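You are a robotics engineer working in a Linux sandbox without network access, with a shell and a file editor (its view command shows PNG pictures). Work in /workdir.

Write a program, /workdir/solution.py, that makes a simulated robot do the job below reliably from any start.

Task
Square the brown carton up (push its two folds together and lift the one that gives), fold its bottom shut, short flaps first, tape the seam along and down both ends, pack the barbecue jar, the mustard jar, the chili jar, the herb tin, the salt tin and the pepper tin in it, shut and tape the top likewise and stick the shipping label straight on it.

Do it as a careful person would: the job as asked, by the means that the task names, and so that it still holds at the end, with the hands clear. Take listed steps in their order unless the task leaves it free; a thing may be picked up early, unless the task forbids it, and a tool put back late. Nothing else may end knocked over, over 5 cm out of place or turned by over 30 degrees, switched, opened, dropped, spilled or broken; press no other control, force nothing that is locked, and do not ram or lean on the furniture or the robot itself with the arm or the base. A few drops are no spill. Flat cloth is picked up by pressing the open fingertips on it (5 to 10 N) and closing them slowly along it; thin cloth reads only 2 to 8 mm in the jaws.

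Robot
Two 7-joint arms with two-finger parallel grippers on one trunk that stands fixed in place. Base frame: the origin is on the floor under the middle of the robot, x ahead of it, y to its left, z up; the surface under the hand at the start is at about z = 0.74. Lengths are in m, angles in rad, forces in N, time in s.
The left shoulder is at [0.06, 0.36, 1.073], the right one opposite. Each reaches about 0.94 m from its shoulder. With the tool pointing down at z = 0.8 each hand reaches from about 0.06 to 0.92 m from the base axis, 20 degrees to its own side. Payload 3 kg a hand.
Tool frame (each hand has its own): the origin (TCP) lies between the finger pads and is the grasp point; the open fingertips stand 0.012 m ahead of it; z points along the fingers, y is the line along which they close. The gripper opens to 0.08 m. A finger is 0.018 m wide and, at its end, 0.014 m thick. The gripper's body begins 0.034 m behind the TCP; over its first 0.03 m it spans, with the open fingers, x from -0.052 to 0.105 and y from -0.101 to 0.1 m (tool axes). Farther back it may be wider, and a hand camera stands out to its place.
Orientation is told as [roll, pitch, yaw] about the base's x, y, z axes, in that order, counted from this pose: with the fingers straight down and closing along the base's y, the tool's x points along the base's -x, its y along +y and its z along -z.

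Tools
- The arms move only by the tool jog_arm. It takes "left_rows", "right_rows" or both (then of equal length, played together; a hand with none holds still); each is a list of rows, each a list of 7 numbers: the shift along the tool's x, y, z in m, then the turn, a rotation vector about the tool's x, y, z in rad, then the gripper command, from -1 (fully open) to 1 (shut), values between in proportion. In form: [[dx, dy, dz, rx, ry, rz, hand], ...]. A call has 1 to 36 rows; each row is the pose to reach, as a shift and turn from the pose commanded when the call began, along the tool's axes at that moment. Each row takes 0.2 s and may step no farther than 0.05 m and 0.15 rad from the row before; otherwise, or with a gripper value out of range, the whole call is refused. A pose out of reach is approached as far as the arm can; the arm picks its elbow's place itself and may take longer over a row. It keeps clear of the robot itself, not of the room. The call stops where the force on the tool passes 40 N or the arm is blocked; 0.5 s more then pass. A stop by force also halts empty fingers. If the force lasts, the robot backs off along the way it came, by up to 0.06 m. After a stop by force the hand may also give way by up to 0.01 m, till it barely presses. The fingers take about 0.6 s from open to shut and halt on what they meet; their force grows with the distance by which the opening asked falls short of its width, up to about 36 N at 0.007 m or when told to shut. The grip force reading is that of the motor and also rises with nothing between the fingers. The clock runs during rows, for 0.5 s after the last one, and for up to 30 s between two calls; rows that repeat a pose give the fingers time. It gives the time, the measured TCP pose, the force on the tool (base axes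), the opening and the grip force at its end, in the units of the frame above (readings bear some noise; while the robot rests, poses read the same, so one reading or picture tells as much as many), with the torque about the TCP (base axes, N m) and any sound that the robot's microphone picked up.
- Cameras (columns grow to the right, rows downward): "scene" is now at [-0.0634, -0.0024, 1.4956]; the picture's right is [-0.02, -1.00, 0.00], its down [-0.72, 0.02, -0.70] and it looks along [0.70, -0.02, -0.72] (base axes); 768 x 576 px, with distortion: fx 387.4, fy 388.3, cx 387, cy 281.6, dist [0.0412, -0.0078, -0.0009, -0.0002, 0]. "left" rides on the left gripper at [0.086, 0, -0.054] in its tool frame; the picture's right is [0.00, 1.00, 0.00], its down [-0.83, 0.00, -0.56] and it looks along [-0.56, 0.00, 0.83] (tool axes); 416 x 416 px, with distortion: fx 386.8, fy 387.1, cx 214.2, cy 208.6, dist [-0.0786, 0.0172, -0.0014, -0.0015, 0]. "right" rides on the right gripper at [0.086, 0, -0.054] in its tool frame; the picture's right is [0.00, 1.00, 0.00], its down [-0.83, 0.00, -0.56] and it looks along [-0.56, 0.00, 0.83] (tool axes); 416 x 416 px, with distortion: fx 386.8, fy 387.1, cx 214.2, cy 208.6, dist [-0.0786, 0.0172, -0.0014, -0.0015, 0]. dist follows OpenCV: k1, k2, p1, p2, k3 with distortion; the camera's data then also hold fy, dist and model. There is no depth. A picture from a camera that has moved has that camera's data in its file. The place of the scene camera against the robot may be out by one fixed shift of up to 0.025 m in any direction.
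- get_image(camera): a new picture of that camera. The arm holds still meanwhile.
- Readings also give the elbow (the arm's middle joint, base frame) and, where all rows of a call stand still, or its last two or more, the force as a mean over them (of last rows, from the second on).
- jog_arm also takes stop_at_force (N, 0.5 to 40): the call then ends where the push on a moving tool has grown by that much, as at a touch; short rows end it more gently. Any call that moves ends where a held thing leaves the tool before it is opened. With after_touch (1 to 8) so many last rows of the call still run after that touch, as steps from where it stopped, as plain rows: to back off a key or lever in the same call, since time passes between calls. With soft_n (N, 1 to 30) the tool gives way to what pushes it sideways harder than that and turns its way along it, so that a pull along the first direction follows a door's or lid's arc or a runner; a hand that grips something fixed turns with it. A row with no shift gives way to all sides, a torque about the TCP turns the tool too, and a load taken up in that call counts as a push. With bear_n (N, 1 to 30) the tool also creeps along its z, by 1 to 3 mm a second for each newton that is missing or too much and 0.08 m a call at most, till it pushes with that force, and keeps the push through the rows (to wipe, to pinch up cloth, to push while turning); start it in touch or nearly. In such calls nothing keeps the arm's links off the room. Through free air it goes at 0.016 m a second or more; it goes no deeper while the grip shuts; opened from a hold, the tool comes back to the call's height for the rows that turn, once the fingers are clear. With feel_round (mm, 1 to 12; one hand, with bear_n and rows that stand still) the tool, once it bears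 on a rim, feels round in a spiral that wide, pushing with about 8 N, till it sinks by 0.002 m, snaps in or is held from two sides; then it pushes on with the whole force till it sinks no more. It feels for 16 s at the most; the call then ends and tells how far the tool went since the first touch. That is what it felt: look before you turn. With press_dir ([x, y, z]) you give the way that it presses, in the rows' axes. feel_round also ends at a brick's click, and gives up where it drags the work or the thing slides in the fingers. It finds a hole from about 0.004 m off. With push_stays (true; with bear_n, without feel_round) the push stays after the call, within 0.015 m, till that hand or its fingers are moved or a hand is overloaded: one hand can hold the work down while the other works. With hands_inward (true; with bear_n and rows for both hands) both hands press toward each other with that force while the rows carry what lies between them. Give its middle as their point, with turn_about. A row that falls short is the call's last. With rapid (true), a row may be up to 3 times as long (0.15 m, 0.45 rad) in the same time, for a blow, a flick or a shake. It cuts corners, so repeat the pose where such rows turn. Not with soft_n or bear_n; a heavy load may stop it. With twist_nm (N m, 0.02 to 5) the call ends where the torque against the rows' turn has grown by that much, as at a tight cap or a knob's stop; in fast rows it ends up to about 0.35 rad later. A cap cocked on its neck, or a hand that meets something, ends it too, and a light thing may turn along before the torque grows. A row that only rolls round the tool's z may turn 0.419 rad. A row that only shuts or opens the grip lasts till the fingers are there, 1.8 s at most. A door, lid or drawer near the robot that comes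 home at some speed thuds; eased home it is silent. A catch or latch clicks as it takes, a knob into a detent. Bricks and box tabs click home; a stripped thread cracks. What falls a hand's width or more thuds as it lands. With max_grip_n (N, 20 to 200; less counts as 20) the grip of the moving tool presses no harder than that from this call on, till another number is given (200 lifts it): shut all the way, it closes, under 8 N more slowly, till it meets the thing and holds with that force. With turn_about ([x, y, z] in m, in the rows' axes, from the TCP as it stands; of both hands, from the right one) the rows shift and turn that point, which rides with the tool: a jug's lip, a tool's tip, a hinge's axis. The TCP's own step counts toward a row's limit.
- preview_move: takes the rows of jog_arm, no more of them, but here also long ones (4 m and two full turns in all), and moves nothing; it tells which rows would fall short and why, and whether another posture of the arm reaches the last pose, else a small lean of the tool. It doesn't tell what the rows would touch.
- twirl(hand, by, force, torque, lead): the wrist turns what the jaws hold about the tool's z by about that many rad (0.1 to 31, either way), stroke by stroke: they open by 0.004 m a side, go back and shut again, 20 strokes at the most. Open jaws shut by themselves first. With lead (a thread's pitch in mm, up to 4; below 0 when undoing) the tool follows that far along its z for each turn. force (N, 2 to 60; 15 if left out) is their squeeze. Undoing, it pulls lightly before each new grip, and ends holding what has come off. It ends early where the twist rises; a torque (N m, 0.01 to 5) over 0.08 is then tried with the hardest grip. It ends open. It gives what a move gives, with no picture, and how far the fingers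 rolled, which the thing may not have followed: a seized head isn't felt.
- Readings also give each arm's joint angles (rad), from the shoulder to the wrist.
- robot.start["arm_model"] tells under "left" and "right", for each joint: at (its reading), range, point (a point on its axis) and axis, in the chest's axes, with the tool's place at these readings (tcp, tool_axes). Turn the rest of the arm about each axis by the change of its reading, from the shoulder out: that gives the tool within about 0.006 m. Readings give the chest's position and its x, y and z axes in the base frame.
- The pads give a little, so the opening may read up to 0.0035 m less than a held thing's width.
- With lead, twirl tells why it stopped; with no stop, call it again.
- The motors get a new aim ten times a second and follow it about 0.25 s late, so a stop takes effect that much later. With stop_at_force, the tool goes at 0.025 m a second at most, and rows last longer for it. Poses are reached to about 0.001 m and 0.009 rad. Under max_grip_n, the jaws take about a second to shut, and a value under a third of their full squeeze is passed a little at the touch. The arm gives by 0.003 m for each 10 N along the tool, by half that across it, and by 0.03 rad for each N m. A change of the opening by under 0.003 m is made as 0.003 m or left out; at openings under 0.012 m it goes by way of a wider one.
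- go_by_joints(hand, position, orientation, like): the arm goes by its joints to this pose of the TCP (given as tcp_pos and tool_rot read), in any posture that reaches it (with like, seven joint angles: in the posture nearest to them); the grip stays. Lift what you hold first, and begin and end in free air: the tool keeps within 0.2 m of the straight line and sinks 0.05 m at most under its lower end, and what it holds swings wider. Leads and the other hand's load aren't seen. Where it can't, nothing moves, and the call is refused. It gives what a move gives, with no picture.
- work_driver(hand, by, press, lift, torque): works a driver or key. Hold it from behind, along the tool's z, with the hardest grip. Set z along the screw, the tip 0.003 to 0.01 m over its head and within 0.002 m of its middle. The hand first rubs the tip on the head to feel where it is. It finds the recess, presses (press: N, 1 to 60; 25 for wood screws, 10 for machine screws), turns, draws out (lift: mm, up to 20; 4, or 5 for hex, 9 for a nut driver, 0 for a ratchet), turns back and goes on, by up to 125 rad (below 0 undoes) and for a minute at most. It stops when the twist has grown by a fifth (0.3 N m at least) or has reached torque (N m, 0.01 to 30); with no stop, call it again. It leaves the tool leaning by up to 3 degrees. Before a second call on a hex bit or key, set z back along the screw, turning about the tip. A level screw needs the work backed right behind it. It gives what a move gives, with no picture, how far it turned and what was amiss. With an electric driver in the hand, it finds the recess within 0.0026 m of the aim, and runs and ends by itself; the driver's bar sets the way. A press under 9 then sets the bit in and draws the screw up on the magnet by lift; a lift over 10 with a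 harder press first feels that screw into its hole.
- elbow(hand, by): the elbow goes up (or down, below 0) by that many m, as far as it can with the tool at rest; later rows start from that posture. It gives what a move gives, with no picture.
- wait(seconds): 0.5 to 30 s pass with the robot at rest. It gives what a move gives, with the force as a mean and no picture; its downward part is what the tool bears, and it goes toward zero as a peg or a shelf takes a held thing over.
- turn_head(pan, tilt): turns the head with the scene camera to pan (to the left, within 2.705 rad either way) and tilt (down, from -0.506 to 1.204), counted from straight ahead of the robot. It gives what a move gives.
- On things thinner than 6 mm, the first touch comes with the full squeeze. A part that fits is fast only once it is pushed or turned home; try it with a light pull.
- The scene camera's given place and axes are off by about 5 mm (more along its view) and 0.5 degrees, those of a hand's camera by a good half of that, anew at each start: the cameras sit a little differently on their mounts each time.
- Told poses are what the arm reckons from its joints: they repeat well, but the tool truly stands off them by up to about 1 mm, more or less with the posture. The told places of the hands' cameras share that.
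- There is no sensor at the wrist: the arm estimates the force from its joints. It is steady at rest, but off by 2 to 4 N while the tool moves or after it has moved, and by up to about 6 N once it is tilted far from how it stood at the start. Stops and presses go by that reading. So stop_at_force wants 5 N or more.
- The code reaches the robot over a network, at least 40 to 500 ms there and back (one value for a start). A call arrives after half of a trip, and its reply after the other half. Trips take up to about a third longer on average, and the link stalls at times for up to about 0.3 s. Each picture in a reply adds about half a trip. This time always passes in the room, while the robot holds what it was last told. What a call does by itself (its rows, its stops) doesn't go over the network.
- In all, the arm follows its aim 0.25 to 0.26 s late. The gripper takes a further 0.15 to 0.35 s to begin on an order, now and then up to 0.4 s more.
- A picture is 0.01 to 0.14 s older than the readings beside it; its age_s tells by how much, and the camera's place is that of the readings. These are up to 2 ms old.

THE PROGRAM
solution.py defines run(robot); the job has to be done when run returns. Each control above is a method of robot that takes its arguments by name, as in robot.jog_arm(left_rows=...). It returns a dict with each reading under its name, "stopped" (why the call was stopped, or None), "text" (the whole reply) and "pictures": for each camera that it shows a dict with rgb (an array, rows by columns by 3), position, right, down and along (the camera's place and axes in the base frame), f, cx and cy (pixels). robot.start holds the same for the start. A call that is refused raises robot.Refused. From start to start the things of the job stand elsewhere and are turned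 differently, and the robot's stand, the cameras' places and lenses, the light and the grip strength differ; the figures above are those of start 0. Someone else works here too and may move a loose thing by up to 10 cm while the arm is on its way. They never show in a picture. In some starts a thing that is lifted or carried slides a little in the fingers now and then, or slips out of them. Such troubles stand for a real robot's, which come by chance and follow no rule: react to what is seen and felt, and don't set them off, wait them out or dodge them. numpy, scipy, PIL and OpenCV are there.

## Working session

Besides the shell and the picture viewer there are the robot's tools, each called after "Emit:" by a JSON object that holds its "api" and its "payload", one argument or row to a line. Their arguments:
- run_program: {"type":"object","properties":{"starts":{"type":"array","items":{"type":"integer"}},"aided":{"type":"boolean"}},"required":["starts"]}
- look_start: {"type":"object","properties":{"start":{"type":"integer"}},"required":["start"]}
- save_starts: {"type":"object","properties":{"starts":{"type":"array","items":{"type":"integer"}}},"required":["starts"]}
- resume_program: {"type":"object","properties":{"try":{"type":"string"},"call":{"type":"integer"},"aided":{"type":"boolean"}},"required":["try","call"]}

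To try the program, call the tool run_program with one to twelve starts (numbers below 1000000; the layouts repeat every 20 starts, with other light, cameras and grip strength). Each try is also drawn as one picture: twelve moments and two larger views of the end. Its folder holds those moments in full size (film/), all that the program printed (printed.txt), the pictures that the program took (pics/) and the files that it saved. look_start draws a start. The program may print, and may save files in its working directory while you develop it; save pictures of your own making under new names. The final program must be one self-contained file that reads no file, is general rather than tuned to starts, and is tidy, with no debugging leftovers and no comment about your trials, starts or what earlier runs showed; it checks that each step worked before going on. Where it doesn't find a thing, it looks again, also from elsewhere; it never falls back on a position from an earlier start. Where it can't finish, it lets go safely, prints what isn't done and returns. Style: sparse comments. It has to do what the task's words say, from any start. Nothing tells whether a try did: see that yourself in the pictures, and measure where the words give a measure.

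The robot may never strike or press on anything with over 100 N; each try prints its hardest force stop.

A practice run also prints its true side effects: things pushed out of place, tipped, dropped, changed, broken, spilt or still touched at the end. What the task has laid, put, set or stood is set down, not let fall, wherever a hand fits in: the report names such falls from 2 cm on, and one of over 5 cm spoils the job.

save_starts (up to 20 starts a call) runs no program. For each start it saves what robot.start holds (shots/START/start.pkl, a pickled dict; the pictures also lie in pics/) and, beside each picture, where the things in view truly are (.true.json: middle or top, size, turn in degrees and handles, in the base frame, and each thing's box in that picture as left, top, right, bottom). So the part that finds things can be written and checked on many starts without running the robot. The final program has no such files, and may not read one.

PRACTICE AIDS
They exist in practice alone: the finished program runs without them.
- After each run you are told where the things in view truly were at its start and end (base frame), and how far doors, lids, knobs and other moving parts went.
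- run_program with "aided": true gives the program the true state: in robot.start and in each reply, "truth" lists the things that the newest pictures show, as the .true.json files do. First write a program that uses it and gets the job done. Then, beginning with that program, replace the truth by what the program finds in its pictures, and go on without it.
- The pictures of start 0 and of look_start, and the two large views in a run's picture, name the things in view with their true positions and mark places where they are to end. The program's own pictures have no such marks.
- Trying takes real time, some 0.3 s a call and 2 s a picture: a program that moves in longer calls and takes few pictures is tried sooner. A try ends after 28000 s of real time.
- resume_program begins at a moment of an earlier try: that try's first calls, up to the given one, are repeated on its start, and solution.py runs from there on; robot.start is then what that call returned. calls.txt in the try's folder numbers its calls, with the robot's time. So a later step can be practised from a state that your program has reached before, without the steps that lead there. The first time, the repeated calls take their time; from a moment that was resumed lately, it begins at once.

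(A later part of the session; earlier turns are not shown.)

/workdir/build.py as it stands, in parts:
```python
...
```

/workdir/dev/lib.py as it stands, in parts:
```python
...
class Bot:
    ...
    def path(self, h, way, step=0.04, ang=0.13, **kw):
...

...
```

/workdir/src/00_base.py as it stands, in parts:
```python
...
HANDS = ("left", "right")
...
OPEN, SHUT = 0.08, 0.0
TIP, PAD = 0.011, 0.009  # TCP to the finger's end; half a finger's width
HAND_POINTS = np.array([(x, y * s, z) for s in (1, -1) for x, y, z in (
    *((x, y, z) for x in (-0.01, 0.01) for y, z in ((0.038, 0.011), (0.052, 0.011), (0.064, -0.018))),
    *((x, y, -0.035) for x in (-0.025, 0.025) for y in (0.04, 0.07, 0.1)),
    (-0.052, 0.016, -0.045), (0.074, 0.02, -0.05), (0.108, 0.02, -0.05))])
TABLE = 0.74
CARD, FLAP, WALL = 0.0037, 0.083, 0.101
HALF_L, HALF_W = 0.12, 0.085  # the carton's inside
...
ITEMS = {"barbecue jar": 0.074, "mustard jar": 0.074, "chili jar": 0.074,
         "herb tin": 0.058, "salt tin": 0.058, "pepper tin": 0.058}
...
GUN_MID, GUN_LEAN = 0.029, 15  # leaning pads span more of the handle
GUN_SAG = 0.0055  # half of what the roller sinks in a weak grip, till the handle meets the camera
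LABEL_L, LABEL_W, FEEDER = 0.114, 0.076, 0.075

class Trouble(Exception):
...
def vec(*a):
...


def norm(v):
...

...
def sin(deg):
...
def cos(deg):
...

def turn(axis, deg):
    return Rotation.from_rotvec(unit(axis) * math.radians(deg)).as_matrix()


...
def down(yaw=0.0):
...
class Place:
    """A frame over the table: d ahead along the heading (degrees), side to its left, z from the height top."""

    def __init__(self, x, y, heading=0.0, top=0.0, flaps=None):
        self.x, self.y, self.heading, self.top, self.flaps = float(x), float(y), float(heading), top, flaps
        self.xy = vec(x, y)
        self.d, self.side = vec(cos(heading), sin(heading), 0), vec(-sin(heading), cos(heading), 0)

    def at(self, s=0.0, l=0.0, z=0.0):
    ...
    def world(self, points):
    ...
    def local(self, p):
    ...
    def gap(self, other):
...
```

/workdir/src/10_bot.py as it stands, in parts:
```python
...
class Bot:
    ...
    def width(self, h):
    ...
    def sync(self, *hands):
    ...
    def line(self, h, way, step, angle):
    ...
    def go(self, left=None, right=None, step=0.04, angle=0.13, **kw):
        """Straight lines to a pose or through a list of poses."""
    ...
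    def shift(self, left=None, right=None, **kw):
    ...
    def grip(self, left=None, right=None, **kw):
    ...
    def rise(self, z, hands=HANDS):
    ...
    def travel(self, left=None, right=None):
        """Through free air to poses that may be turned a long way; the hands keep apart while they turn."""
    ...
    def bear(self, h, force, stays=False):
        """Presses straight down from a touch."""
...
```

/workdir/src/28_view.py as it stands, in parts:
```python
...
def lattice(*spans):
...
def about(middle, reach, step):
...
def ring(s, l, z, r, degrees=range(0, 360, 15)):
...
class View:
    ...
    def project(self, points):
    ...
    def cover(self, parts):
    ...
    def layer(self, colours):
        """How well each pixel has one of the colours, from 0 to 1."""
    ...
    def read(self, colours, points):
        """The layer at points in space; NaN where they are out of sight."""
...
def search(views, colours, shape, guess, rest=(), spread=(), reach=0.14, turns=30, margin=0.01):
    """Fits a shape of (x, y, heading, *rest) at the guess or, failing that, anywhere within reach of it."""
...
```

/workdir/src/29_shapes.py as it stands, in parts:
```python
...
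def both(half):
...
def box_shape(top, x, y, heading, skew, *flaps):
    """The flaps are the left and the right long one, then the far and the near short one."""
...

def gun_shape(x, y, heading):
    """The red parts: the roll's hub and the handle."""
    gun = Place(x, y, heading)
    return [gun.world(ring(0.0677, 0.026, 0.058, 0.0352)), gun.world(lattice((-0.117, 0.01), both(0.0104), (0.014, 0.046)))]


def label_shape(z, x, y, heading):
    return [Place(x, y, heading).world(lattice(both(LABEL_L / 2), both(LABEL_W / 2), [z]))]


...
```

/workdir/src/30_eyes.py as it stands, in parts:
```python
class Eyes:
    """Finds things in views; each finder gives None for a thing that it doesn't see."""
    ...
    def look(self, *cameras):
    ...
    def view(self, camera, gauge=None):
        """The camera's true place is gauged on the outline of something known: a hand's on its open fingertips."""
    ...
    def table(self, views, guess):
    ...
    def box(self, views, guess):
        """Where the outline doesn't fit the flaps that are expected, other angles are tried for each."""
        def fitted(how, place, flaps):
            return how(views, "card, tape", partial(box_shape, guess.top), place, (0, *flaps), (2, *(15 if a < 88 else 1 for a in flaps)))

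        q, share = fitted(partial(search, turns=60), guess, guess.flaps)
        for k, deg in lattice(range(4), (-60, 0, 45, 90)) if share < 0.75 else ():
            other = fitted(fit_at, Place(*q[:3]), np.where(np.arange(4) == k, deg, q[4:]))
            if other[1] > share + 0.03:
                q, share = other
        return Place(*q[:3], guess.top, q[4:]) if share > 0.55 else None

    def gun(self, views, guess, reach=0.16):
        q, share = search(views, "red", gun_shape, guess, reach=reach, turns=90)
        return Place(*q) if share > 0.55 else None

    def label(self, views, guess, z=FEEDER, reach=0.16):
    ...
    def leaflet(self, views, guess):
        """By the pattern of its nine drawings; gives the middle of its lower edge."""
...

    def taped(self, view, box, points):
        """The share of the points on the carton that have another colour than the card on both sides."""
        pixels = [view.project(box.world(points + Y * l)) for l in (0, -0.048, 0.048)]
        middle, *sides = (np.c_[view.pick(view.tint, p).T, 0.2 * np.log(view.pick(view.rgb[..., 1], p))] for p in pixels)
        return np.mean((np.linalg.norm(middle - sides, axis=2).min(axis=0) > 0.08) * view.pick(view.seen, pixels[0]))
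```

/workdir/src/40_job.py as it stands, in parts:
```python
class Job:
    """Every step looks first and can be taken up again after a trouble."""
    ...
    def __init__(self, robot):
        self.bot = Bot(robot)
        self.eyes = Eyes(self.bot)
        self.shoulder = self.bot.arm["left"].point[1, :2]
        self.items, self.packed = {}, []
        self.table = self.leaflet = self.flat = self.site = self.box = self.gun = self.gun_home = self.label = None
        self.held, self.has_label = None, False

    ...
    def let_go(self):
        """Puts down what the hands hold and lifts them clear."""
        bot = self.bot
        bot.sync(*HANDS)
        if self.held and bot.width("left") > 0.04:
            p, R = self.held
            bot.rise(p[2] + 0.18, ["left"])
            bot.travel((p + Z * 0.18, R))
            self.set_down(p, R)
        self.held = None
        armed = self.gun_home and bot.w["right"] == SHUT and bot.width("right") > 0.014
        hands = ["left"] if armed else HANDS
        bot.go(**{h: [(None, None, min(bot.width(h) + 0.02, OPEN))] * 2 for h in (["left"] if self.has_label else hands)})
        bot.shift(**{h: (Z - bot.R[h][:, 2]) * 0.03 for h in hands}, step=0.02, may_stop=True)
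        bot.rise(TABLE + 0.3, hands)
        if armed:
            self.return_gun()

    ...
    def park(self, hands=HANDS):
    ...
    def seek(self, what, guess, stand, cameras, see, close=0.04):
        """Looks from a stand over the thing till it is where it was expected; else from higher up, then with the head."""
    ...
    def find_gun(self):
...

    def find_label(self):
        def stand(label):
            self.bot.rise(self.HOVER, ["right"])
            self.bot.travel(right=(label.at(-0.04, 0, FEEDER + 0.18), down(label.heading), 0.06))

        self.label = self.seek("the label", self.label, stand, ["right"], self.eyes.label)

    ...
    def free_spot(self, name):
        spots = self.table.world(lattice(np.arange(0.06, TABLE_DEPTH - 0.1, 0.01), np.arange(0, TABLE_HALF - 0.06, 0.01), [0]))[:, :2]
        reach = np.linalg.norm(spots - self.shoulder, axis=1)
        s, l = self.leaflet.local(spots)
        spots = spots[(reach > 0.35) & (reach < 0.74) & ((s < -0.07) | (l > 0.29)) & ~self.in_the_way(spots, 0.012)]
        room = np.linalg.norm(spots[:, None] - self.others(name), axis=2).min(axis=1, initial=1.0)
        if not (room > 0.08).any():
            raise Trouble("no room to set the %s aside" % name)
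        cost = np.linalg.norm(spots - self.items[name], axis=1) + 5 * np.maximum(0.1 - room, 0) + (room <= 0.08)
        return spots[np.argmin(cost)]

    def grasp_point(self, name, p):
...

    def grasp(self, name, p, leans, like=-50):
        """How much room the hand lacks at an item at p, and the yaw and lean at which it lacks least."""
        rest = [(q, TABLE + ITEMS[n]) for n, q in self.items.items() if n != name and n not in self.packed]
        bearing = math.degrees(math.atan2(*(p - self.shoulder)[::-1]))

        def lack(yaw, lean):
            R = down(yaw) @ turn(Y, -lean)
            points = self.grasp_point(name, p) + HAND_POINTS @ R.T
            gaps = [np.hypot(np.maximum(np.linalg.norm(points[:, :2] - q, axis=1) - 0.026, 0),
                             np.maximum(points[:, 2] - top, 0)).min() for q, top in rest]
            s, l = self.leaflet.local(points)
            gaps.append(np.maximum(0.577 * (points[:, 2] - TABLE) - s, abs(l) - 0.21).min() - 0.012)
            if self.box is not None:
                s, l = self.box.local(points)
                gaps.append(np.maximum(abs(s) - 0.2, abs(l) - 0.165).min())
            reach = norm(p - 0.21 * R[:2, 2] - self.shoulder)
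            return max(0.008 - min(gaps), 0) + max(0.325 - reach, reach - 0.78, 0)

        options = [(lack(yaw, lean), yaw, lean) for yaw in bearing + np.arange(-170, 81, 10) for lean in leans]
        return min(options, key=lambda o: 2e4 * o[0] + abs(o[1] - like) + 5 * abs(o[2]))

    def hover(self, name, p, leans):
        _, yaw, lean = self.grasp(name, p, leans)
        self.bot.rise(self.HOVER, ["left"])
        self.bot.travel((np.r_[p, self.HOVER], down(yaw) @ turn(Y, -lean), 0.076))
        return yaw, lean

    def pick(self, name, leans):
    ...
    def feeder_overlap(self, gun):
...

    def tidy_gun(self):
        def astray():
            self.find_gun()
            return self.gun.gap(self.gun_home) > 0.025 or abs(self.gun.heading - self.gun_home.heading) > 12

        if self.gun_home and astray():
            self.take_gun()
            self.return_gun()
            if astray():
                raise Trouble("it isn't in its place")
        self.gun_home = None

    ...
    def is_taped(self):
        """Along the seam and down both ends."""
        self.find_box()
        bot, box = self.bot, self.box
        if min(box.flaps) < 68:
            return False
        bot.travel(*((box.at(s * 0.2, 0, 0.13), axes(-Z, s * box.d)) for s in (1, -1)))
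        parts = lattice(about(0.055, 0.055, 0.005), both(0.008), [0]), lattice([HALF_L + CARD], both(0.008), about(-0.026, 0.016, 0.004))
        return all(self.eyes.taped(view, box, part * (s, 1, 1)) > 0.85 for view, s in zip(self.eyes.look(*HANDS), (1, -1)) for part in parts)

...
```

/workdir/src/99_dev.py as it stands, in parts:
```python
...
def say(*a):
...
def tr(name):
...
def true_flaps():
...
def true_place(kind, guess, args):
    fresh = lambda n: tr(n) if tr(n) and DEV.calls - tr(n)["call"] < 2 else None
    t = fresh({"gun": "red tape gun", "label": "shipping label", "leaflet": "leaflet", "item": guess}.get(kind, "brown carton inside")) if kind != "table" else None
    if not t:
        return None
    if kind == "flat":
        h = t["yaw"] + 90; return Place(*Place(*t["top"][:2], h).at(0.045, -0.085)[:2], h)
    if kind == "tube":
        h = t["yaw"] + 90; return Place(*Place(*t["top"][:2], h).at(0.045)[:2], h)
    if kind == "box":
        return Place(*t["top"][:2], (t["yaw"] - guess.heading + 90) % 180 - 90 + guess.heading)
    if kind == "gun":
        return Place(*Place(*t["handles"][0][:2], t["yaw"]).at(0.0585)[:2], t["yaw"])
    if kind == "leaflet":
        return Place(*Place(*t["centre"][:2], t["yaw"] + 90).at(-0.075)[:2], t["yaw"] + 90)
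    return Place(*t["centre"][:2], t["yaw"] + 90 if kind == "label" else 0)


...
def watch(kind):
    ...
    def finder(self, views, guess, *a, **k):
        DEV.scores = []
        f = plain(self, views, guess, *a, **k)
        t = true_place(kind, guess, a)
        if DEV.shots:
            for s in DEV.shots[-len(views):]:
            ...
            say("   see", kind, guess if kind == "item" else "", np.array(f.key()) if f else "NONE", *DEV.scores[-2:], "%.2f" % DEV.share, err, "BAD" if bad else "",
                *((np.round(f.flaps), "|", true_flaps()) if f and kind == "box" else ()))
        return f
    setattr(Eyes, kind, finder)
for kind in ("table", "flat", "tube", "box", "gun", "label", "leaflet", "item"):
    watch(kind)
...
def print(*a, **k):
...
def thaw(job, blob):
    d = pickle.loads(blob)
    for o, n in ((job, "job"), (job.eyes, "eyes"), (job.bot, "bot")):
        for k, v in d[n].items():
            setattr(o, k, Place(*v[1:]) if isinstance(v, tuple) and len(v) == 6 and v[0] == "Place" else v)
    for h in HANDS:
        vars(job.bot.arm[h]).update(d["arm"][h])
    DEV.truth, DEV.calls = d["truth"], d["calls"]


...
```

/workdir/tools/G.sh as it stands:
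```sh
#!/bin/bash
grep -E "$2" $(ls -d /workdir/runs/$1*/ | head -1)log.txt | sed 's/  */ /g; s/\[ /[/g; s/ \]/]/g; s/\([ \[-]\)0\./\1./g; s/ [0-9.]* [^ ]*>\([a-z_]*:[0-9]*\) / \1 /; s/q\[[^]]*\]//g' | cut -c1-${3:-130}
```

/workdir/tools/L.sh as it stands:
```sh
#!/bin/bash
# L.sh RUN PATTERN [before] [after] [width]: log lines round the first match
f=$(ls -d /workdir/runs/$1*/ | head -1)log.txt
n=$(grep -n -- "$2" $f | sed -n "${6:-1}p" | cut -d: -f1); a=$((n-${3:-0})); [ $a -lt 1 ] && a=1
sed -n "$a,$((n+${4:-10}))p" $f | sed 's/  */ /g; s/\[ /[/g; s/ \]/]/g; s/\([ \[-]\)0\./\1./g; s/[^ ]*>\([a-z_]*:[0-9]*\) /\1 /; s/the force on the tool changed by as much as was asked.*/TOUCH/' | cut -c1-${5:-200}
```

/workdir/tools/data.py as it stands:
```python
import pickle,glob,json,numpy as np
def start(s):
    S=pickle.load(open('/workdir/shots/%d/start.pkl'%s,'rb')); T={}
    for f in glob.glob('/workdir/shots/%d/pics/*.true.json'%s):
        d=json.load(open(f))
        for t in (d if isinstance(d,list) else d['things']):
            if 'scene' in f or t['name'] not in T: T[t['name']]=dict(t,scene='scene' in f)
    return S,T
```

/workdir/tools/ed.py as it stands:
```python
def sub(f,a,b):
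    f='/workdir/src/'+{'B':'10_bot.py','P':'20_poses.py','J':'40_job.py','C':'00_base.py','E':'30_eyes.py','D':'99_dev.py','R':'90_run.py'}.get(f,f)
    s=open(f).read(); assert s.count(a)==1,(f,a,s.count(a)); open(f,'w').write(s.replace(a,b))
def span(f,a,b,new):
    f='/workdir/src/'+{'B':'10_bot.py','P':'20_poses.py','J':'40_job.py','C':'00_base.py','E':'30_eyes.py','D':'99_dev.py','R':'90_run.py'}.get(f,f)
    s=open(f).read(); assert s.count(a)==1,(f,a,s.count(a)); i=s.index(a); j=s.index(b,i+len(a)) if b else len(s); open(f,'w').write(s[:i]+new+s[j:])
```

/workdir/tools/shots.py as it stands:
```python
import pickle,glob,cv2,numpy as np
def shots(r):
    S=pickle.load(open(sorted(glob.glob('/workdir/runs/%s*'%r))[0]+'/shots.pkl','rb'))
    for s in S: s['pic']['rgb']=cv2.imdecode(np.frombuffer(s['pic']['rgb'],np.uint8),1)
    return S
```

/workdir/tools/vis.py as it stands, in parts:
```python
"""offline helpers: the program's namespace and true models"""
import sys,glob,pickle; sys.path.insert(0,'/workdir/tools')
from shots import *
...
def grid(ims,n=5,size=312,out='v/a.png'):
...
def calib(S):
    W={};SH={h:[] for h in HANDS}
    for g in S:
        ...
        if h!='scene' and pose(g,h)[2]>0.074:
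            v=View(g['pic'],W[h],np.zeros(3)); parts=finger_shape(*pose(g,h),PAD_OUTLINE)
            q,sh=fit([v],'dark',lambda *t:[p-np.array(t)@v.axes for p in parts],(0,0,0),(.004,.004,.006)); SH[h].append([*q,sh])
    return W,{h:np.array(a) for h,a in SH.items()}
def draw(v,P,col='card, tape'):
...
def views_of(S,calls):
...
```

View /workdir/v/a.png

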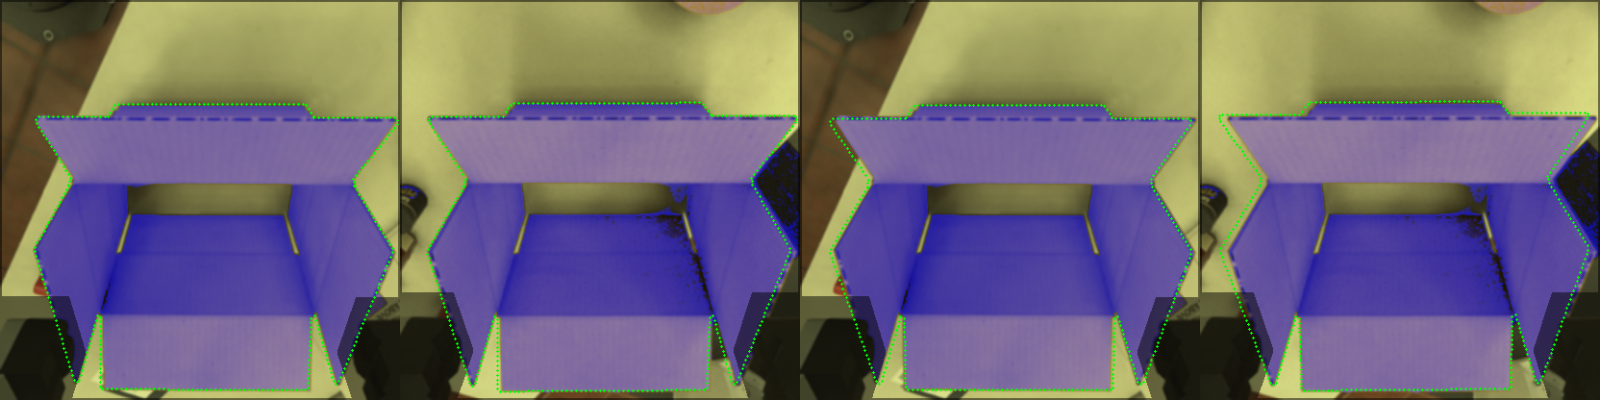

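```bash
cd /workdir && python3 - <<'E'
import sys; sys.path.insert(0,'/workdir/tools')
from ed import *
sub('E','''        q, share = fitted(partial(search, turns=60), guess, guess.flaps)
''','''        def filled(q):
            return sum(np.sum((v.layer("card, tape") - 0.5) * v.seen * v.cover(box_shape(guess.top, *q))) for v in views)

        q, share = fitted(partial(search, turns=60), guess, guess.flaps)
''')
sub('E','if other[1] > share + 0.03:','if other[1] > share + 0.03 and filled(other[0]) > filled(q):')
span('E','    def taped(self','\n\nPAD_OUTLINE','''    def taped(self, view, box, line):
        """The share of a line along the seam where the colour differs from that of the card on both sides."""
        pixels = box.world(line + vec(-0.048, 0.048, -0.015, -0.007, 0.007, 0.015)[:, None, None] * Y)
        pixels = view.project(pixels)
        colour = np.dstack([*view.pick(view.tint, pixels), 0.2 * np.log(view.pick(view.rgb[..., 1], pixels))])
        differs = np.linalg.norm(colour[2:, None] - colour[:2], axis=3).min(axis=1) > 0.08
        return np.mean((differs * view.pick(view.seen, pixels[2:])).sum(axis=0) >= 2)
''')
sub('E','''        pixels = box.world(line + vec(-0.048, 0.048, -0.015, -0.007, 0.007, 0.015)[:, None, None] * Y)
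        pixels = view.project(pixels)
''','''        pixels = view.project(box.world(line + vec(-0.048, 0.048, -0.015, -0.007, 0.007, 0.015)[:, None, None] * Y))
''')
sub('J','''        parts = lattice(about(0.055, 0.055, 0.005), both(0.008), [0]), lattice([HALF_L + CARD], both(0.008), about(-0.026, 0.016, 0.004))
''','''        parts = lattice(about(0.055, 0.055, 0.005), [0], [0]), lattice([HALF_L + CARD], [0], about(-0.026, 0.016, 0.004))
''')
from vis import *
import re
for r in ['075_start51','070_start13','075_start42','075_start53','072_start20','072_start32']:
    S=shots(r); out=[]
    L=open('runs/%s/log.txt'%r).read().splitlines()
    t=[s for s in S if s.get('what')=='tails']
    for a,b in zip(t[::2],t[1::2]):
        i=max(k for k,l in enumerate(L) if re.match(r' *%d '%(a['call']-1),l)); bl=[l for l in L[:i] if 'see box' in l][-1]
        key=[float(x) for x in re.search(r'\[(.*?)\]',bl).group(1).split()]
        top=[s for s in S if s['call']<a['call'] and s.get('what')=='box'][-1]['guess'][1]
        box=Place(*key,top); parts = lattice(about(0.055, 0.055, 0.005), [0], [0]), lattice([HALF_L + CARD], [0], about(-0.026, 0.016, 0.004))
        out.append([round(float(Eyes.taped(None,v,box,p*(s,1,1))),2) for v,s in zip(views_of(S,(a['call'],b['call'])),(1,-1)) for p in parts])
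    print(r,out)
E
grep -h -B1 "held thing left the tool;" runs/0[5-7]*/log.txt | grep -E "^ *[0-9]+ " | grep "held thing" | sed -E 's/ +/ /g; s/q\[[^]]*\]//g; s/>> stopped in//; s/: the held.*//; s/F\[[^]]*\]//; s/[a-z_0-9:]*>([a-z_]+:[0-9]+>)/\1/g' | cut -c1-130
```

```text
 414 842.9 tape:927>return_gun:883 | r [ 0.522 -0.329 0.944]  w0.0000  >> heard: thud  row 13 (right hand)
 40 62.5 persist:656>set_aside:640 | l [0.597 0.208 0.899]  w0.0000   row 4 (left hand)
 290 611.5 persist:656>pack:669 | l [0.824 0.216 0.943]  w0.0060   row 4 (left hand)
 309 589.2 attempt:851>pack:1113 | l [0.634 0.352 0.985]  w0.0408  >> heard: thud  row 5 (left hand)
 515 928.1 tape:1396>take_gun:1334 | r [ 0.522 -0.325 0.879]  w0.0000   row 4 (right hand)
 57 86.6 clear_site:1097>set_aside:1087 | l [0.59 0.415 0.898]  w0.0124   row 4 (left hand)
 30 50.9 clear_site:1136>set_aside:1126 | l [0.346 0.263 0.899]  w0.0371   row 4 (left hand)
 600 1216.2 tape:1437>take_gun:1374 | r [ 0.518 -0.408 0.94 ]  w0.0000   row 6 (right hand)
 232 421.9 tape:1437>take_gun:1374 | r [ 0.501 -0.385 0.877]  w0.0000   row 4 (right hand)
 461 779.5 attempt:888>pack:1152 | l [0.635 0.313 0.917]  w0.0012   row 4 (left hand)
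 97 164.4 clear_site:1136>set_aside:1126 | l [0.69 0.039 0.834]  w0.0000   row 4 (left hand)
 578 1024.7 tried:881>tape:1444>take_gun:1369 | r [ 0.536 -0.305 0.976]  w0.0000   row 7 (right hand)
 619 1085.4 tried:881>tape:1444>take_gun:1369 | r [ 0.505 -0.313 0.878]  w0.0000   row 4 (right hand)
 88 148.7 clear_site:1131>set_aside:1121 | l [ 0.669 -0.009 0.9 ]  w0.0396   row 4 (left hand)
 46 57.4 clear_site:1135>set_aside:1125 | l [0.551 0.261 0.883]  w0.0000   row 5 (left hand)
 401 636.2 tried:885>pack:1151 | l [0.765 0.178 0.926]  w0.0000   row 4 (left hand)
 485 773.7 tried:885>pack:1154 | l [0.533 0.186 0.968]  w0.0146  >> heard: thud  row 7 (left hand)
 219 471.5 tried:892>tape:1466>take_gun:1389 | r [ 0.541 -0.328 0.874]  w0.0000   row 4 (right hand)
 225 472.1 tried:899>tape:1478 | r [ 0.685 -0.148 1.136]  w0.0000  >> heard: thud  row 7 (right hand)
 87 113.4 clear_site:1149>set_aside:1139 | l [0.823 0.041 0.882]  w0.0161   row 4 (left hand)
 224 405.0 tried:899>tape:1476>take_gun:1399 | r [ 0.505 -0.465 1.06 ]  w0.0000  >> heard: thud  row 10 (right hand)
 443 741.9 tried:899>pack:1167 | l [0.589 0.378 0.926]  w0.0275   row 4 (left hand)Traceback (most recent call last):
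  File "<stdin>", line 10, in <module>
  File "/workdir/tools/ed.py", line 6, in span
    s=open(f).read(); assert s.count(a)==1,(f,a,s.count(a)); i=s.index(a); j=s.index(b,i+len(a)) if b else len(s); open(f,'w').write(s[:i]+new+s[j:])
                                                                             ~~~~~~~^^^^^^^^^^^^
ValueError: substring not found
```

```bash
cd /workdir && python3 - <<'E'
import sys; sys.path.insert(0,'/workdir/tools')
from ed import *
span('E','    def taped(self',None,'''    def taped(self, view, box, line):
        """The share of a line along the seam where the colour differs from that of the card on both sides."""
        pixels = view.project(box.world(line + vec(-0.048, 0.048, -0.015, -0.007, 0.007, 0.015)[:, None, None] * Y))
        colour = np.dstack([*view.pick(view.tint, pixels), 0.2 * np.log(view.pick(view.rgb[..., 1], pixels))])
        differs = np.linalg.norm(colour[2:, None] - colour[:2], axis=3).min(axis=1) > 0.08
        return np.mean((differs * view.pick(view.seen, pixels[2:])).sum(axis=0) >= 2)
''')
sub('J','''        parts = lattice(about(0.055, 0.055, 0.005), both(0.008), [0]), lattice([HALF_L + CARD], both(0.008), about(-0.026, 0.016, 0.004))
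''','''        parts = lattice(about(0.055, 0.055, 0.005), [0], [0]), lattice([HALF_L + CARD], [0], about(-0.026, 0.016, 0.004))
''')
from vis import *
import re
for r in ['075_start51','070_start13','075_start42','075_start53','072_start20','072_start32']:
    S=shots(r); out=[]
    L=open('runs/%s/log.txt'%r).read().splitlines()
    t=[s for s in S if s.get('what')=='tails']
    for a,b in zip(t[::2],t[1::2]):
        i=max(k for k,l in enumerate(L) if re.match(r' *%d '%(a['call']-1),l)); bl=[l for l in L[:i] if 'see box' in l][-1]
        key=[float(x) for x in re.search(r'\[(.*?)\]',bl).group(1).split()]
        top=[s for s in S if s['call']<a['call'] and s.get('what')=='box'][-1]['guess'][1]
        box=Place(*key,top); parts = lattice(about(0.055, 0.055, 0.005), [0], [0]), lattice([HALF_L + CARD], [0], about(-0.026, 0.016, 0.004))
        out.append([round(float(Eyes.taped(None,v,box,p*(s,1,1))),2) for v,s in zip(views_of(S,(a['call'],b['call'])),(1,-1)) for p in parts])
    print(r,out)
E
grep -n "filled" src/30_eyes.py; tools/L.sh 075_start41 "thud" 0 3 100; tools/L.sh 075_start41 "=== 6" 0 0 100
```

```text
075_start51 [[0.87, 1.0, 1.0, 1.0], [0.91, 1.0, 1.0, 1.0], [0.91, 1.0, 1.0, 1.0]]
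070_start13 [[1.0, 1.0, 1.0, 1.0], [1.0, 1.0, 1.0, 1.0]]
075_start42 [[1.0, 1.0, 1.0, 1.0], [1.0, 1.0, 1.0, 1.0]]
075_start53 [[1.0, 1.0, 1.0, 1.0], [1.0, 1.0, 1.0, 1.0]]
072_start20 [[1.0, 1.0, 1.0, 1.0], [1.0, 1.0, 1.0, 1.0]]
072_start32 [[1.0, 1.0, 1.0, 1.0], [1.0, 1.0, 1.0, 1.0]]
52:        def filled(q):
58:            if other[1] > share + 0.03 and filled(other[0]) > filled(q):
 225 472.1 tape:1478 | r [.685 -.148 1.136] F[0 1 1] w0.0000 q[-.3 .7 .4 1.2 .9 1.8 1.1] >> heard: t
!! tape the bottom: a move fell short (stopped in row 7 (right hand): the held thing left the tool; 
 226 474.2 let_go:925 | l [.483 -.081 .941] F[1 -3 15] w0.0467 q[.3 .4 .5 2. -.2 .8 1.5] | r [.685 -
 227 475.7 let_go:926 | l [.481 -.079 .993] F[1 1 1] w0.0477 q[.3 .3 .5 1.9 -.2 1. 1.4] | r [.701 -.
=== 6 tape the bottom (after call 184)
```

```bash
cd /workdir && grep -c "see taped" runs/070_start13/log.txt; grep -l "taped 0.33" runs/07*/log.txt; tools/G.sh 070_start13 "see taped|!!|see box.*90. 90. 90. 90" 120 | head -30
```

```text
8
runs/070_start16/log.txt
 see box [.513 -.05 32.942] S0.84 .84 err 6 mm -.1 deg BAD [90. 90. 90. 90.] | bw=92.2 rw=87.8
!! tape the bottom: the tape doesn't cover the seam and both ends
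 see box [.516 -.045 33.148] S0.81 .81 err 2 mm .1 deg [90. 90. 90. 90.] | bw=88.4 rw=91.6
 see box [.518 -.044 33.389] L0.92 S0.75 .74 err 0 mm .4 deg [90. 90. 90. 90.] | 
 see taped 1.00
 see taped 1.00
 see taped 1.00
 see taped 1.00
!! pack the salt tin: the salt tin has moved
 see box [.518 -.046 33.896] S0.78 .78 [90. 90. 90. 90.] | 
 see box [.519 -.048 34.275] S0.88 .88 [90. 90. 90. 90.] | 
 see taped 1.00
 see taped 1.00
 see taped 1.00
 see taped 1.00
!! END take the hands away
```

```bash
cd /workdir && python3 - <<'E'
import sys; sys.path.insert(0,'/workdir/tools')
from ed import *
sub('J','lattice(about(0.055, 0.055, 0.005), [0], [0])','lattice(np.arange(0, 0.116, 0.005), [0], [0])')
sub('J','part * (s, 1, 1)) > 0.85','part * (s, 1, 1)) > 0.8')
from vis import *
import re
for r in ['075_start51','070_start16']:
    S=shots(r); out=[]
    L=open('runs/%s/log.txt'%r).read().splitlines()
    t=[s for s in S if s.get('what')=='tails']
    for a,b in zip(t[::2],t[1::2]):
        i=max(k for k,l in enumerate(L) if re.match(r' *%d '%(a['call']-1),l)); bl=[l for l in L[:i] if 'see box' in l][-1]
        key=[float(x) for x in re.search(r'\[(.*?)\]',bl).group(1).split()]
        top=[s for s in S if s['call']<a['call'] and s.get('what')=='box'][-1]['guess'][1]
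        box=Place(*key,top); parts = lattice(np.arange(0, 0.116, 0.005), [0], [0]), lattice([HALF_L + CARD], [0], about(-0.026, 0.016, 0.004))
        out.append([round(float(Eyes.taped(None,v,box,p*(s,1,1))),2) for v,s in zip(views_of(S,(a['call'],b['call'])),(1,-1)) for p in parts])
    print(r,out)
E
cat > dev/gun_look.py <<'E'

def tape(self):
    bot=self.bot
    bot.sync(*HANDS); bot.w["right"]=0.06
    bot.shift(left=Z*0.15); self.park(["left"])
    for p,yaw in (((0.72,-0.17),-60),((0.72,-0.17),30),((0.66,-0.2),0)):
        bot.travel(right=(vec(*p,TABLE+0.33),down(yaw),0.06)); self.eyes.look("right"); say(tr("red tape gun"))
    self.park(); self.eyes.look("scene")
Job.tape=tape
E
./build.py -r 075_start41:6 -l 6 -x dev/gun_look.py
```

```text
075_start51 [[0.88, 1.0, 1.0, 1.0], [0.92, 1.0, 1.0, 1.0], [0.92, 1.0, 1.0, 1.0]]
070_start16 [[1.0, 1.0, 1.0, 0.44], [1.0, 1.0, 1.0, 1.0], [1.0, 1.0, 1.0, 1.0]]
resume 075_start41 call 184
```

Emit:
{"api": "resume_program", "payload": {
  "try": "075_start41",
  "call": 225,
  "aided": true
}}

```text
start 41: the program ran to its end; ended at 504 s after 18 calls; force stops 0; side effects: none; picture: runs/076_start41/film.png
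truly, at the start (base frame, m): brown carton middle [0.57, 0.038, 0.742], turned -84.0 degrees; barbecue jar middle [0.436, 0.185, 0.777], turned 87.0 degrees; brown carton inside top [0.525, 0.034, 0.828], turned -84.0 degrees; mustard jar middle [0.772, 0.131, 0.777], turned 60.0 degrees; chili jar middle [0.611, 0.214, 0.777], turned -107.0 degrees; herb tin middle [0.473, 0.407, 0.769], turned 137.0 degrees; salt tin middle [0.515, 0.24, 0.769], turned 163.0 degrees; pepper tin middle [0.654, 0.359, 0.769], turned 146.0 degrees; shipping label middle [0.626, -0.569, 0.815], turned -99.0 degrees; brown carton back bottom flap middle [0.493, -0.14, 0.752], turned to 0.0 degrees (shut 90.0, open 0.0); brown carton right bottom flap middle [0.5, -0.174, 0.745], turned to -0.0 degrees (shut 90.0, open 0.0); brown carton back wall middle [0.586, -0.131, 0.752], turned to 178.0 degrees (shut 90.0, open 0.0); brown carton back top flap middle [0.679, -0.122, 0.752], turned to 0.0 degrees (shut 90.0, open 0.0); brown carton front bottom flap middle [0.476, 0.029, 0.742], turned to 0.0 degrees (shut 90.0, open 0.0); brown carton left bottom flap middle [0.477, 0.065, 0.749], turned to 0.0 degrees (shut 90.0, open 0.0); brown carton left wall middle [0.566, 0.073, 0.749], turned to 2.0 degrees (shut 90.0, open 0.0)
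truly, at the end (base frame, m): brown carton middle [0.499, 0.033, 0.876], turned -150.0 degrees; barbecue jar middle [0.552, 0.348, 0.777], turned 91.0 degrees; mustard jar middle [0.772, 0.131, 0.777], turned 60.0 degrees; chili jar middle [0.704, 0.229, 0.777], turned -103.0 degrees; herb tin middle [0.473, 0.407, 0.769], turned 137.0 degrees; salt tin middle [0.464, 0.289, 0.769], turned 167.0 degrees; pepper tin middle [0.654, 0.359, 0.769], turned 146.0 degrees; shipping label middle [0.626, -0.569, 0.815], turned -99.0 degrees
truly, parts that move: brown carton back bottom flap turns from 90 (shut) to 0 (open) degrees: 0 at the start, -110.1 to 90.3 on the way, 45.3 at the end; brown carton right bottom flap turns from 90 (shut) to 0 (open) degrees: -0 at the start, -0.1 to 101.1 on the way, 88.5 at the end; brown carton back wall turns from 90 (shut) to 0 (open) degrees: 178 at the start, 47 to 178 on the way, 91.7 at the end; brown carton back top flap turns from 90 (shut) to 0 (open) degrees: 0 at the start, -0.5 to 2 on the way, 0.9 at the end; brown carton front bottom flap turns from 90 (shut) to 0 (open) degrees: 0 at the start, -111.2 to 90.3 on the way, 45 at the end; brown carton left bottom flap turns from 90 (shut) to 0 (open) degrees: 0 at the start, 0 to 101.8 on the way, 88.5 at the end; brown carton left wall turns from 90 (shut) to 0 (open) degrees: 2 at the start, 2 to 133 on the way, 88.3 at the end; brown carton left top flap turns from 90 (shut) to 0 (open) degrees: 0 at the start, 0 to 0 on the way, -0 at the end
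END tape the bottom
```

```bash
cd /workdir && grep -i "gun" runs/076_start41/log.txt | cut -c1-400; python3 - <<'E'
import sys; sys.path.insert(0,'/workdir/tools')
from vis import *
S=shots('076_start41'); grid([s['pic']['rgb'] for s in S[:3]]+[cv2.resize(S[3]['pic']['rgb'][150:350,330:530],(416,416),interpolation=cv2.INTER_CUBIC)],4,400)
E
```

```text
{'name': 'red tape gun', 'centre': [0.792, -0.125, 0.767], 'size': [0.307, 0.125, 0.058], 'yaw': -62.0, 'tilt': 176, 'foot_top_z': [0.727, 0.808], 'handles': [[0.763, -0.034, 0.761]], 'call': 192}
{'name': 'red tape gun', 'centre': [0.792, -0.125, 0.767], 'size': [0.307, 0.125, 0.058], 'yaw': -62.0, 'tilt': 176, 'foot_top_z': [0.727, 0.808], 'handles': [[0.763, -0.034, 0.761]], 'call': 195}
{'name': 'red tape gun', 'centre': [0.792, -0.125, 0.767], 'size': [0.307, 0.125, 0.058], 'yaw': -62.0, 'tilt': 176, 'foot_top_z': [0.727, 0.808], 'handles': [[0.763, -0.034, 0.761]], 'call': 195}
```

View /workdir/v/a.png

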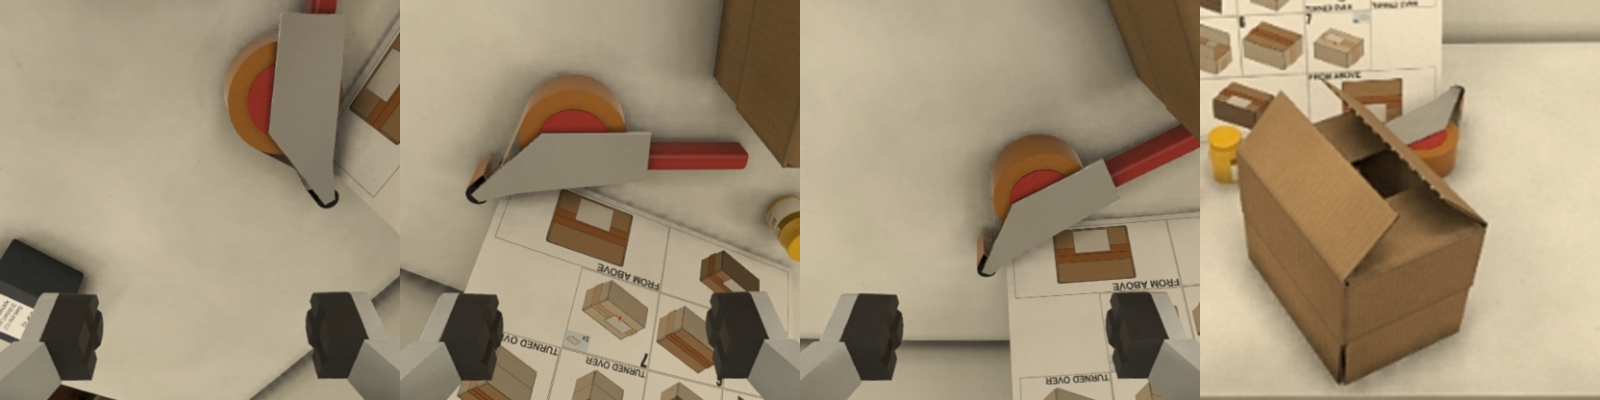

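```bash
cd /workdir && python3 - <<'E'
import sys; sys.path.insert(0,'/workdir/tools')
from vis import *
S=shots('076_start41'); S0=shots('075_start41'); src=[s for s in S0 if 'shifts' in s][-1]
for s in S: s['shifts']=src['shifts']; s['white']=src['white']
v=views_of(S,(S[1]['call'],))[0]
g=Place(*Place(.763,-.034,-62).at(.0585)[:2],-62)
ims=[]
for z in (0.038,0.056):
    P=g.world(lattice(np.arange(-.14,.21,.0005),np.arange(.1,-.1,-.0005),[z])).reshape(700,400,3)
    uv=v.project(P).astype(np.float32)
    im=cv2.remap(np.clip(v.rgb*190,0,255).astype(np.uint8),uv[...,0],uv[...,1],cv2.INTER_LINEAR).transpose(1,0,2).copy()
    for a in np.arange(-.14,.21,.02): cv2.line(im,(int(round((a+.14)/.0005)),0),(int(round((a+.14)/.0005)),400),(0,0,255) if abs(a)<1e-6 else (90,90,90),1)
    for b in np.arange(-.1,.1,.02): cv2.line(im,(0,int(round((.1-b)/.0005))),(700,int(round((.1-b)/.0005))),(0,0,255) if abs(b)<1e-6 else (90,90,90),1)
    ims.append(im)
grid(ims,2,700)
E
```

```text
(no output)
```

View /workdir/v/a.png

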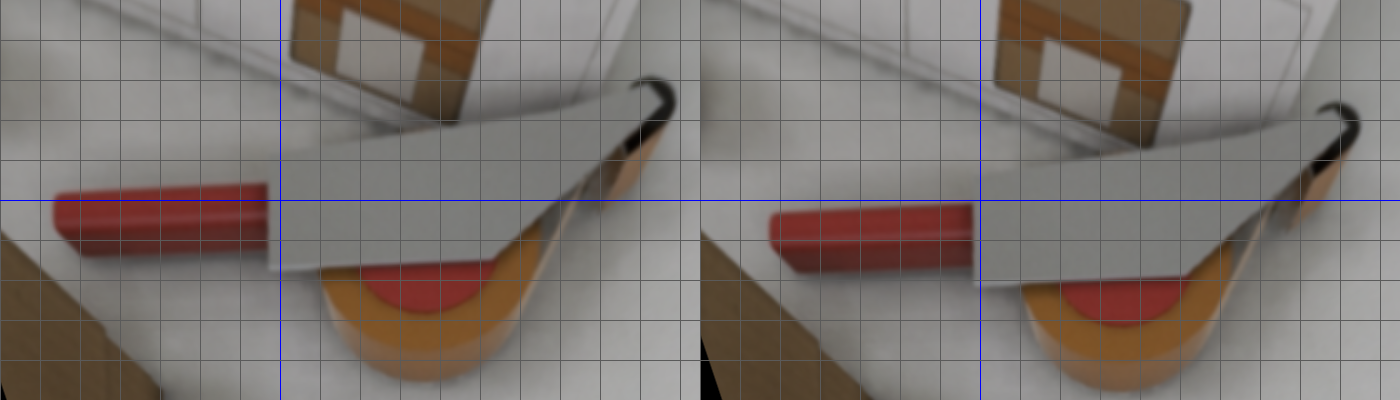

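```bash
cd /workdir && python3 - <<'E'
import sys; sys.path.insert(0,'/workdir/tools')
from ed import *
sub('C','''    def __init__(self, x, y, heading=0.0, top=0.0, flaps=None):
        self.x, self.y, self.heading, self.top, self.flaps = float(x), float(y), float(heading), top, flaps
''','''    def __init__(self, x, y, heading=0.0, top=0.0, flaps=None, fallen=False):
        self.x, self.y, self.heading = float(x), float(y), float(heading)
        self.top, self.flaps, self.fallen = top, flaps, fallen
''')
sub('C','''LABEL_L, LABEL_W''','''GUN_TAIL, GUN_SPAN = -0.102, 0.289  # a grasp at the handle's end, and from there to the roller's rim
GUN_POINTS = np.array([(a, b, 0.03) for a, b in ((-0.117, 0), (-0.06, 0), (0, 0.03), (0, -0.03), (0.03, 0.065), (0.068, 0.08),
                                                 (0.11, 0.06), (0.09, -0.035), (0.175, -0.046), (0.187, -0.03))])
LABEL_L, LABEL_W''')
span('29_shapes.py','def gun_shape','def label_shape','''def gun_shape(fallen, x, y, heading):
    """The red parts: the handle and the roll's hub. Fallen on its other side, the gun hides most of the hub."""
    if fallen:
        parts = ring(0.0677, -0.026, 0.054, 0.0352, range(205, 336, 13)), lattice((-0.117, -0.004), both(0.0104), (0.008, 0.038))
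    else:
        parts = ring(0.0677, 0.026, 0.058, 0.0352), lattice((-0.117, 0.01), both(0.0104), (0.014, 0.046))
    return [Place(x, y, heading).world(part) for part in parts]


''')
sub('E','''search(views, "red", gun_shape, guess, reach=reach, turns=90)
        return Place(*q) if share > 0.55 else None
''','''search(views, "red", partial(gun_shape, False), guess, reach=reach, turns=90)
        return Place(*q) if share > 0.55 else None

    def dropped_gun(self, views, guess):
        (q, share), fallen = max(((search(views, "red", partial(gun_shape, fallen), guess, reach=0.28, turns=180), fallen)
                                  for fallen in (False, True)), key=lambda found: found[0][1])
        return Place(*q, fallen=fallen) if share > 0.55 else None
''')
sub('C','''def turn(axis, deg):''','''def wrapped(deg):
    return (deg + 180) % 360 - 180


def turn(axis, deg):''')
sub('J','''        self.shoulder = self.bot.arm["left"].point[1, :2]
''','''        self.shoulder = {h: arm.point[1, :2] for h, arm in self.bot.arm.items()}
''')
sub('J','''self.held, self.has_label = None, False''','''self.held, self.has_label, self.gun_dropped = None, False, False''')
sub('J','spots - self.shoulder, axis=1)','spots - self.shoulder["left"], axis=1)')
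span('J','    def grasp(self, name','    def hover(self','''    def room(self, points, carton=(0.2, 0.165), name=None):
        """How far the points keep from the things on the table, but for the named one; carton holds its half sizes."""
        z = points[..., 2] - TABLE
        s, l = self.leaflet.local(points)
        gaps = [np.maximum(0.577 * z - s, abs(l) - 0.21) - 0.012]
        s, l = self.label.local(points)
        gaps.append(np.max([abs(s - 0.026) - 0.06, abs(l) - 0.06, z - FEEDER], axis=0))
        if self.box:
            s, l = self.box.local(points)
            gaps.append(np.maximum(abs(s) - carton[0], abs(l) - carton[1]))
        for other in set(self.items) - {name, *self.packed}:
            aside = np.linalg.norm(points[..., :2] - self.items[other], axis=-1) - 0.026
            gaps.append(np.hypot(np.maximum(aside, 0), np.maximum(z - ITEMS[other], 0)))
        return np.min(gaps)

    def grasp(self, name, p, leans, like=-50):
        """How much room the hand lacks at an item at p, and the yaw and lean at which it lacks least."""
        shoulder = self.shoulder["left"]

        def lack(yaw, lean):
            R = down(yaw) @ turn(Y, -lean)
            reach = norm(p - 0.21 * R[:2, 2] - shoulder)
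            room = self.room(self.grasp_point(name, p) + HAND_POINTS @ R.T, name=name)
            return max(0.008 - room, 0) + max(0.325 - reach, reach - 0.78, 0)

        options = [(lack(yaw, lean), yaw, lean) for yaw in bearing(p - shoulder) + np.arange(-170, 81, 10) for lean in leans]
        return min(options, key=lambda o: 2e4 * o[0] + abs(o[1] - like) + 5 * abs(o[2]))

''')
sub('C','''def wrapped(deg):''','''def bearing(v):
    return math.degrees(math.atan2(v[1], v[0]))


def wrapped(deg):''')
sub('J','''        armed = self.gun_home and bot.w["right"] == SHUT and bot.width("right") > 0.014
''','''        carried = self.gun_home and bot.w["right"] == SHUT
        armed = carried and bot.width("right") > 0.014 and not self.gun_dropped
        if carried and not armed:
            self.gun, self.gun_dropped = Place(*bot.p["right"][:2], self.gun.heading), True
''')
sub('J','''    def find_label(self):''','''    def find_dropped_gun(self):
        def stand(gun):
            self.bot.rise(TABLE + 0.33, ["right"])
            self.bot.travel(right=(gun.at(0.03, 0, 0.33) - X * 0.12, down(), 0.06))

        self.gun = self.seek("the tape gun", self.gun, stand, ["right"], self.eyes.dropped_gun)

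    def find_label(self):''')
sub('J','''    def tidy_gun(self):
        def astray():
            self.find_gun()
            return self.gun.gap(self.gun_home) > 0.025 or abs(self.gun.heading - self.gun_home.heading) > 12

''','''    def gun_room(self, points):
        return self.room(points, (HALF_L + CARD, HALF_W + CARD))

    def plan_fetch(self):
        """How far to drag a dropped gun till it can be lifted by the handle's end and carried home, and the hand's yaw there."""
        gun, shoulder = self.gun, self.shoulder["right"]
        outline = gun.world(GUN_POINTS * (1, -1 if gun.fallen else 1, 1))
        share = np.linspace(0, 1, 10)[:, None]

        def lack(by, yaw):
            tail = gun.at(GUN_TAIL, 0, 0.026) + by
            reach = norm(tail[:2] - shoulder)
            return np.maximum([min(self.gun_room(outline), 0.01) - self.gun_room(outline + share[..., None] * by),
                               0.01 - self.gun_room(tail + HAND_POINTS @ down(yaw).T),
                               0.1 - self.gun_room(tail + share * (self.gun_home.at(0.1) - tail) + Z * 0.2),
                               0.08 - self.table.local(gun.at(0.07) + by)[0], reach - 0.74, 0.35 - reach,
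                               abs(wrapped(yaw - bearing(tail[:2] - shoulder) - 57)) / 1000 - 0.145], 0).sum()

        options = [(by, gun.heading + k) for by in lattice(about(0, 0.3, 0.03), about(0, 0.3, 0.03), [0]) for k in (0, 180)]
        by, yaw = min(options, key=lambda o: 100 * lack(*o) + norm(o[0]))
        if lack(by, yaw) > 0.02:
            raise Trouble("the tape gun lies out of reach")
        return by, yaw

    def drag_gun(self, by):
        bot, top = self.bot, self.gun.at(0.068, 0, 0.056 + TIP)
        yaw = max(range(-70, 181, 10), key=lambda yaw: min(self.gun_room(top + HAND_POINTS @ down(yaw).T), 0.03) - abs(yaw) / 1e4)
        bot.travel(right=(top + Z * 0.22, down(yaw), 0.02))
        bot.go(right=top + Z * 0.015)
        bot.go(right=top - Z * 0.01, step=0.004, stop_at_force=6, may_stop=True)
        bot.bear("right", 12)
        bot.shift(right=by - Z * 0.003, step=0.01, bear_n=12)
        self.gun = Place(*(self.gun.at() + by)[:2], self.gun.heading)

    def hang_gun(self, yaw):
        """Lifted by the handle's end, the gun swings down between the pads; it is then laid on its proper side."""
        bot, gun = self.bot, self.gun
        home = Place(*self.gun_home.at(0, self.feeder_overlap(self.gun_home))[:2], self.gun_home.heading)
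        bot.travel(right=(gun.at(GUN_TAIL, 0, 0.27), down(yaw), 0.05))
        bot.go(right=gun.at(GUN_TAIL, 0, 0.06))
        bot.go(right=gun.at(GUN_TAIL, 0, 0.02 if gun.fallen else GUN_MID), stop_at_force=15)
        bot.grip(right=SHUT, max_grip_n=20)
        bot.go(right=gun.at(GUN_TAIL, 0, 0.38), step=0.015)
        if bot.width("right") < 0.014:
            raise Trouble("missed the tape gun")
        R = down(yaw + home.heading - gun.heading + 180 * gun.fallen)
        bot.travel(right=(home.at(0.1, 0, 0.38), R))
        bot.go(right=(home.at(0.1, 0, 0.31), turn(home.side, -40) @ R), angle=0.06)
        bot.go(right=home.at(0.1, 0, 0.25), step=0.005, stop_at_force=5, may_stop=True)
        first = math.degrees(math.asin(min((bot.p["right"][2] - TABLE) / GUN_SPAN, 0.99)))
        head = home.at(0.1 + GUN_SPAN * cos(first))
        bot.go(right=[(head + GUN_SPAN * (Z * sin(up) - home.d * cos(up)), turn(home.side, -40 * up / first) @ R)
                      for up in np.linspace(first, 6, 24)] + [(home.at(GUN_TAIL, 0, GUN_MID), R)], step=0.015)
        bot.grip(right=0.05, max_grip_n=200)
        self.gun = home

    def recover_gun(self):
        """Brings back a gun that has tumbled out of the hand."""
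        if self.gun_dropped:
            self.park(["left"])
            for _ in range(5):
                self.find_dropped_gun()
                gun, home = self.gun, self.gun_home
                if not gun.fallen and gun.gap(home) < 0.1 and abs(wrapped(gun.heading - home.heading)) < 35:
                    self.gun, self.gun_dropped = Place(gun.x, gun.y, wrapped(gun.heading)), False
                    return
                by, yaw = self.plan_fetch()
                if by.any():
                    self.drag_gun(by)
                else:
                    self.hang_gun(yaw)
            raise Trouble("the tape gun doesn't come back")

    def tidy_gun(self):
        def astray():
            self.find_gun()
            return self.gun.gap(self.gun_home) > 0.025 or abs(self.gun.heading - self.gun_home.heading) > 12

        self.recover_gun()
''')
sub('J','''        bot = self.bot
        if self.is_taped():
            return
''','''        bot = self.bot
        self.recover_gun()
        if self.is_taped():
            return
''')
sub('D','for kind in ("table", "flat", "tube", "box", "gun", "label", "leaflet", "item"):','for kind in ("table", "flat", "tube", "box", "gun", "dropped_gun", "label", "leaflet", "item"):')
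sub('D','''    fresh = lambda n''','''    kind = kind.replace("dropped_", "")
    fresh = lambda n''')
sub('D','''*((np.round(f.flaps), "|", true_flaps()) if f and kind == "box" else ()))''','''*((np.round(f.flaps), "|", true_flaps()) if f and kind == "box" else ()),
                *((f and f.fallen, "|", {k: v for k, v in (tr("red tape gun") or {}).items() if k in ("centre", "yaw", "tilt", "call")}) if kind == "dropped_gun" else ()))''')
sub('D','''    for o, n in ((job, "job"), (job.eyes, "eyes"), (job.bot, "bot")):
        for k, v in d[n].items():
''','''    for o, n in ((job, "job"), (job.eyes, "eyes"), (job.bot, "bot")):
        for k, v in d[n].items():
            if k == "shoulder":
                continue
''')
E
cat > dev/gun_lost.py <<'E'

_tape=Job.tape
FIRST=[1]
def tape(self):
    if FIRST[0]:
        FIRST[0]=0; self.bot.sync(*HANDS); self.bot.w["right"]=SHUT; self.gun_home=Place(0.601,-0.394,8.5) if HOME is None else HOME
        raise Trouble("lost")
    self.recover_gun()
Job.tape=tape
HOME=None
E
tools/G.sh 075_start41 "see gun" 100 | head -3; ./build.py -r 075_start41:6 -l 7 -x dev/gun_lost.py
```

```text
 see gun [.597 -.426 -7.248] S0.98 .98 
 see gun [.596 -.429 -7.14] S0.99 .99 
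 see gun [.601 -.395 -6.67] S0.98 .98 
resume 075_start41 call 184
```

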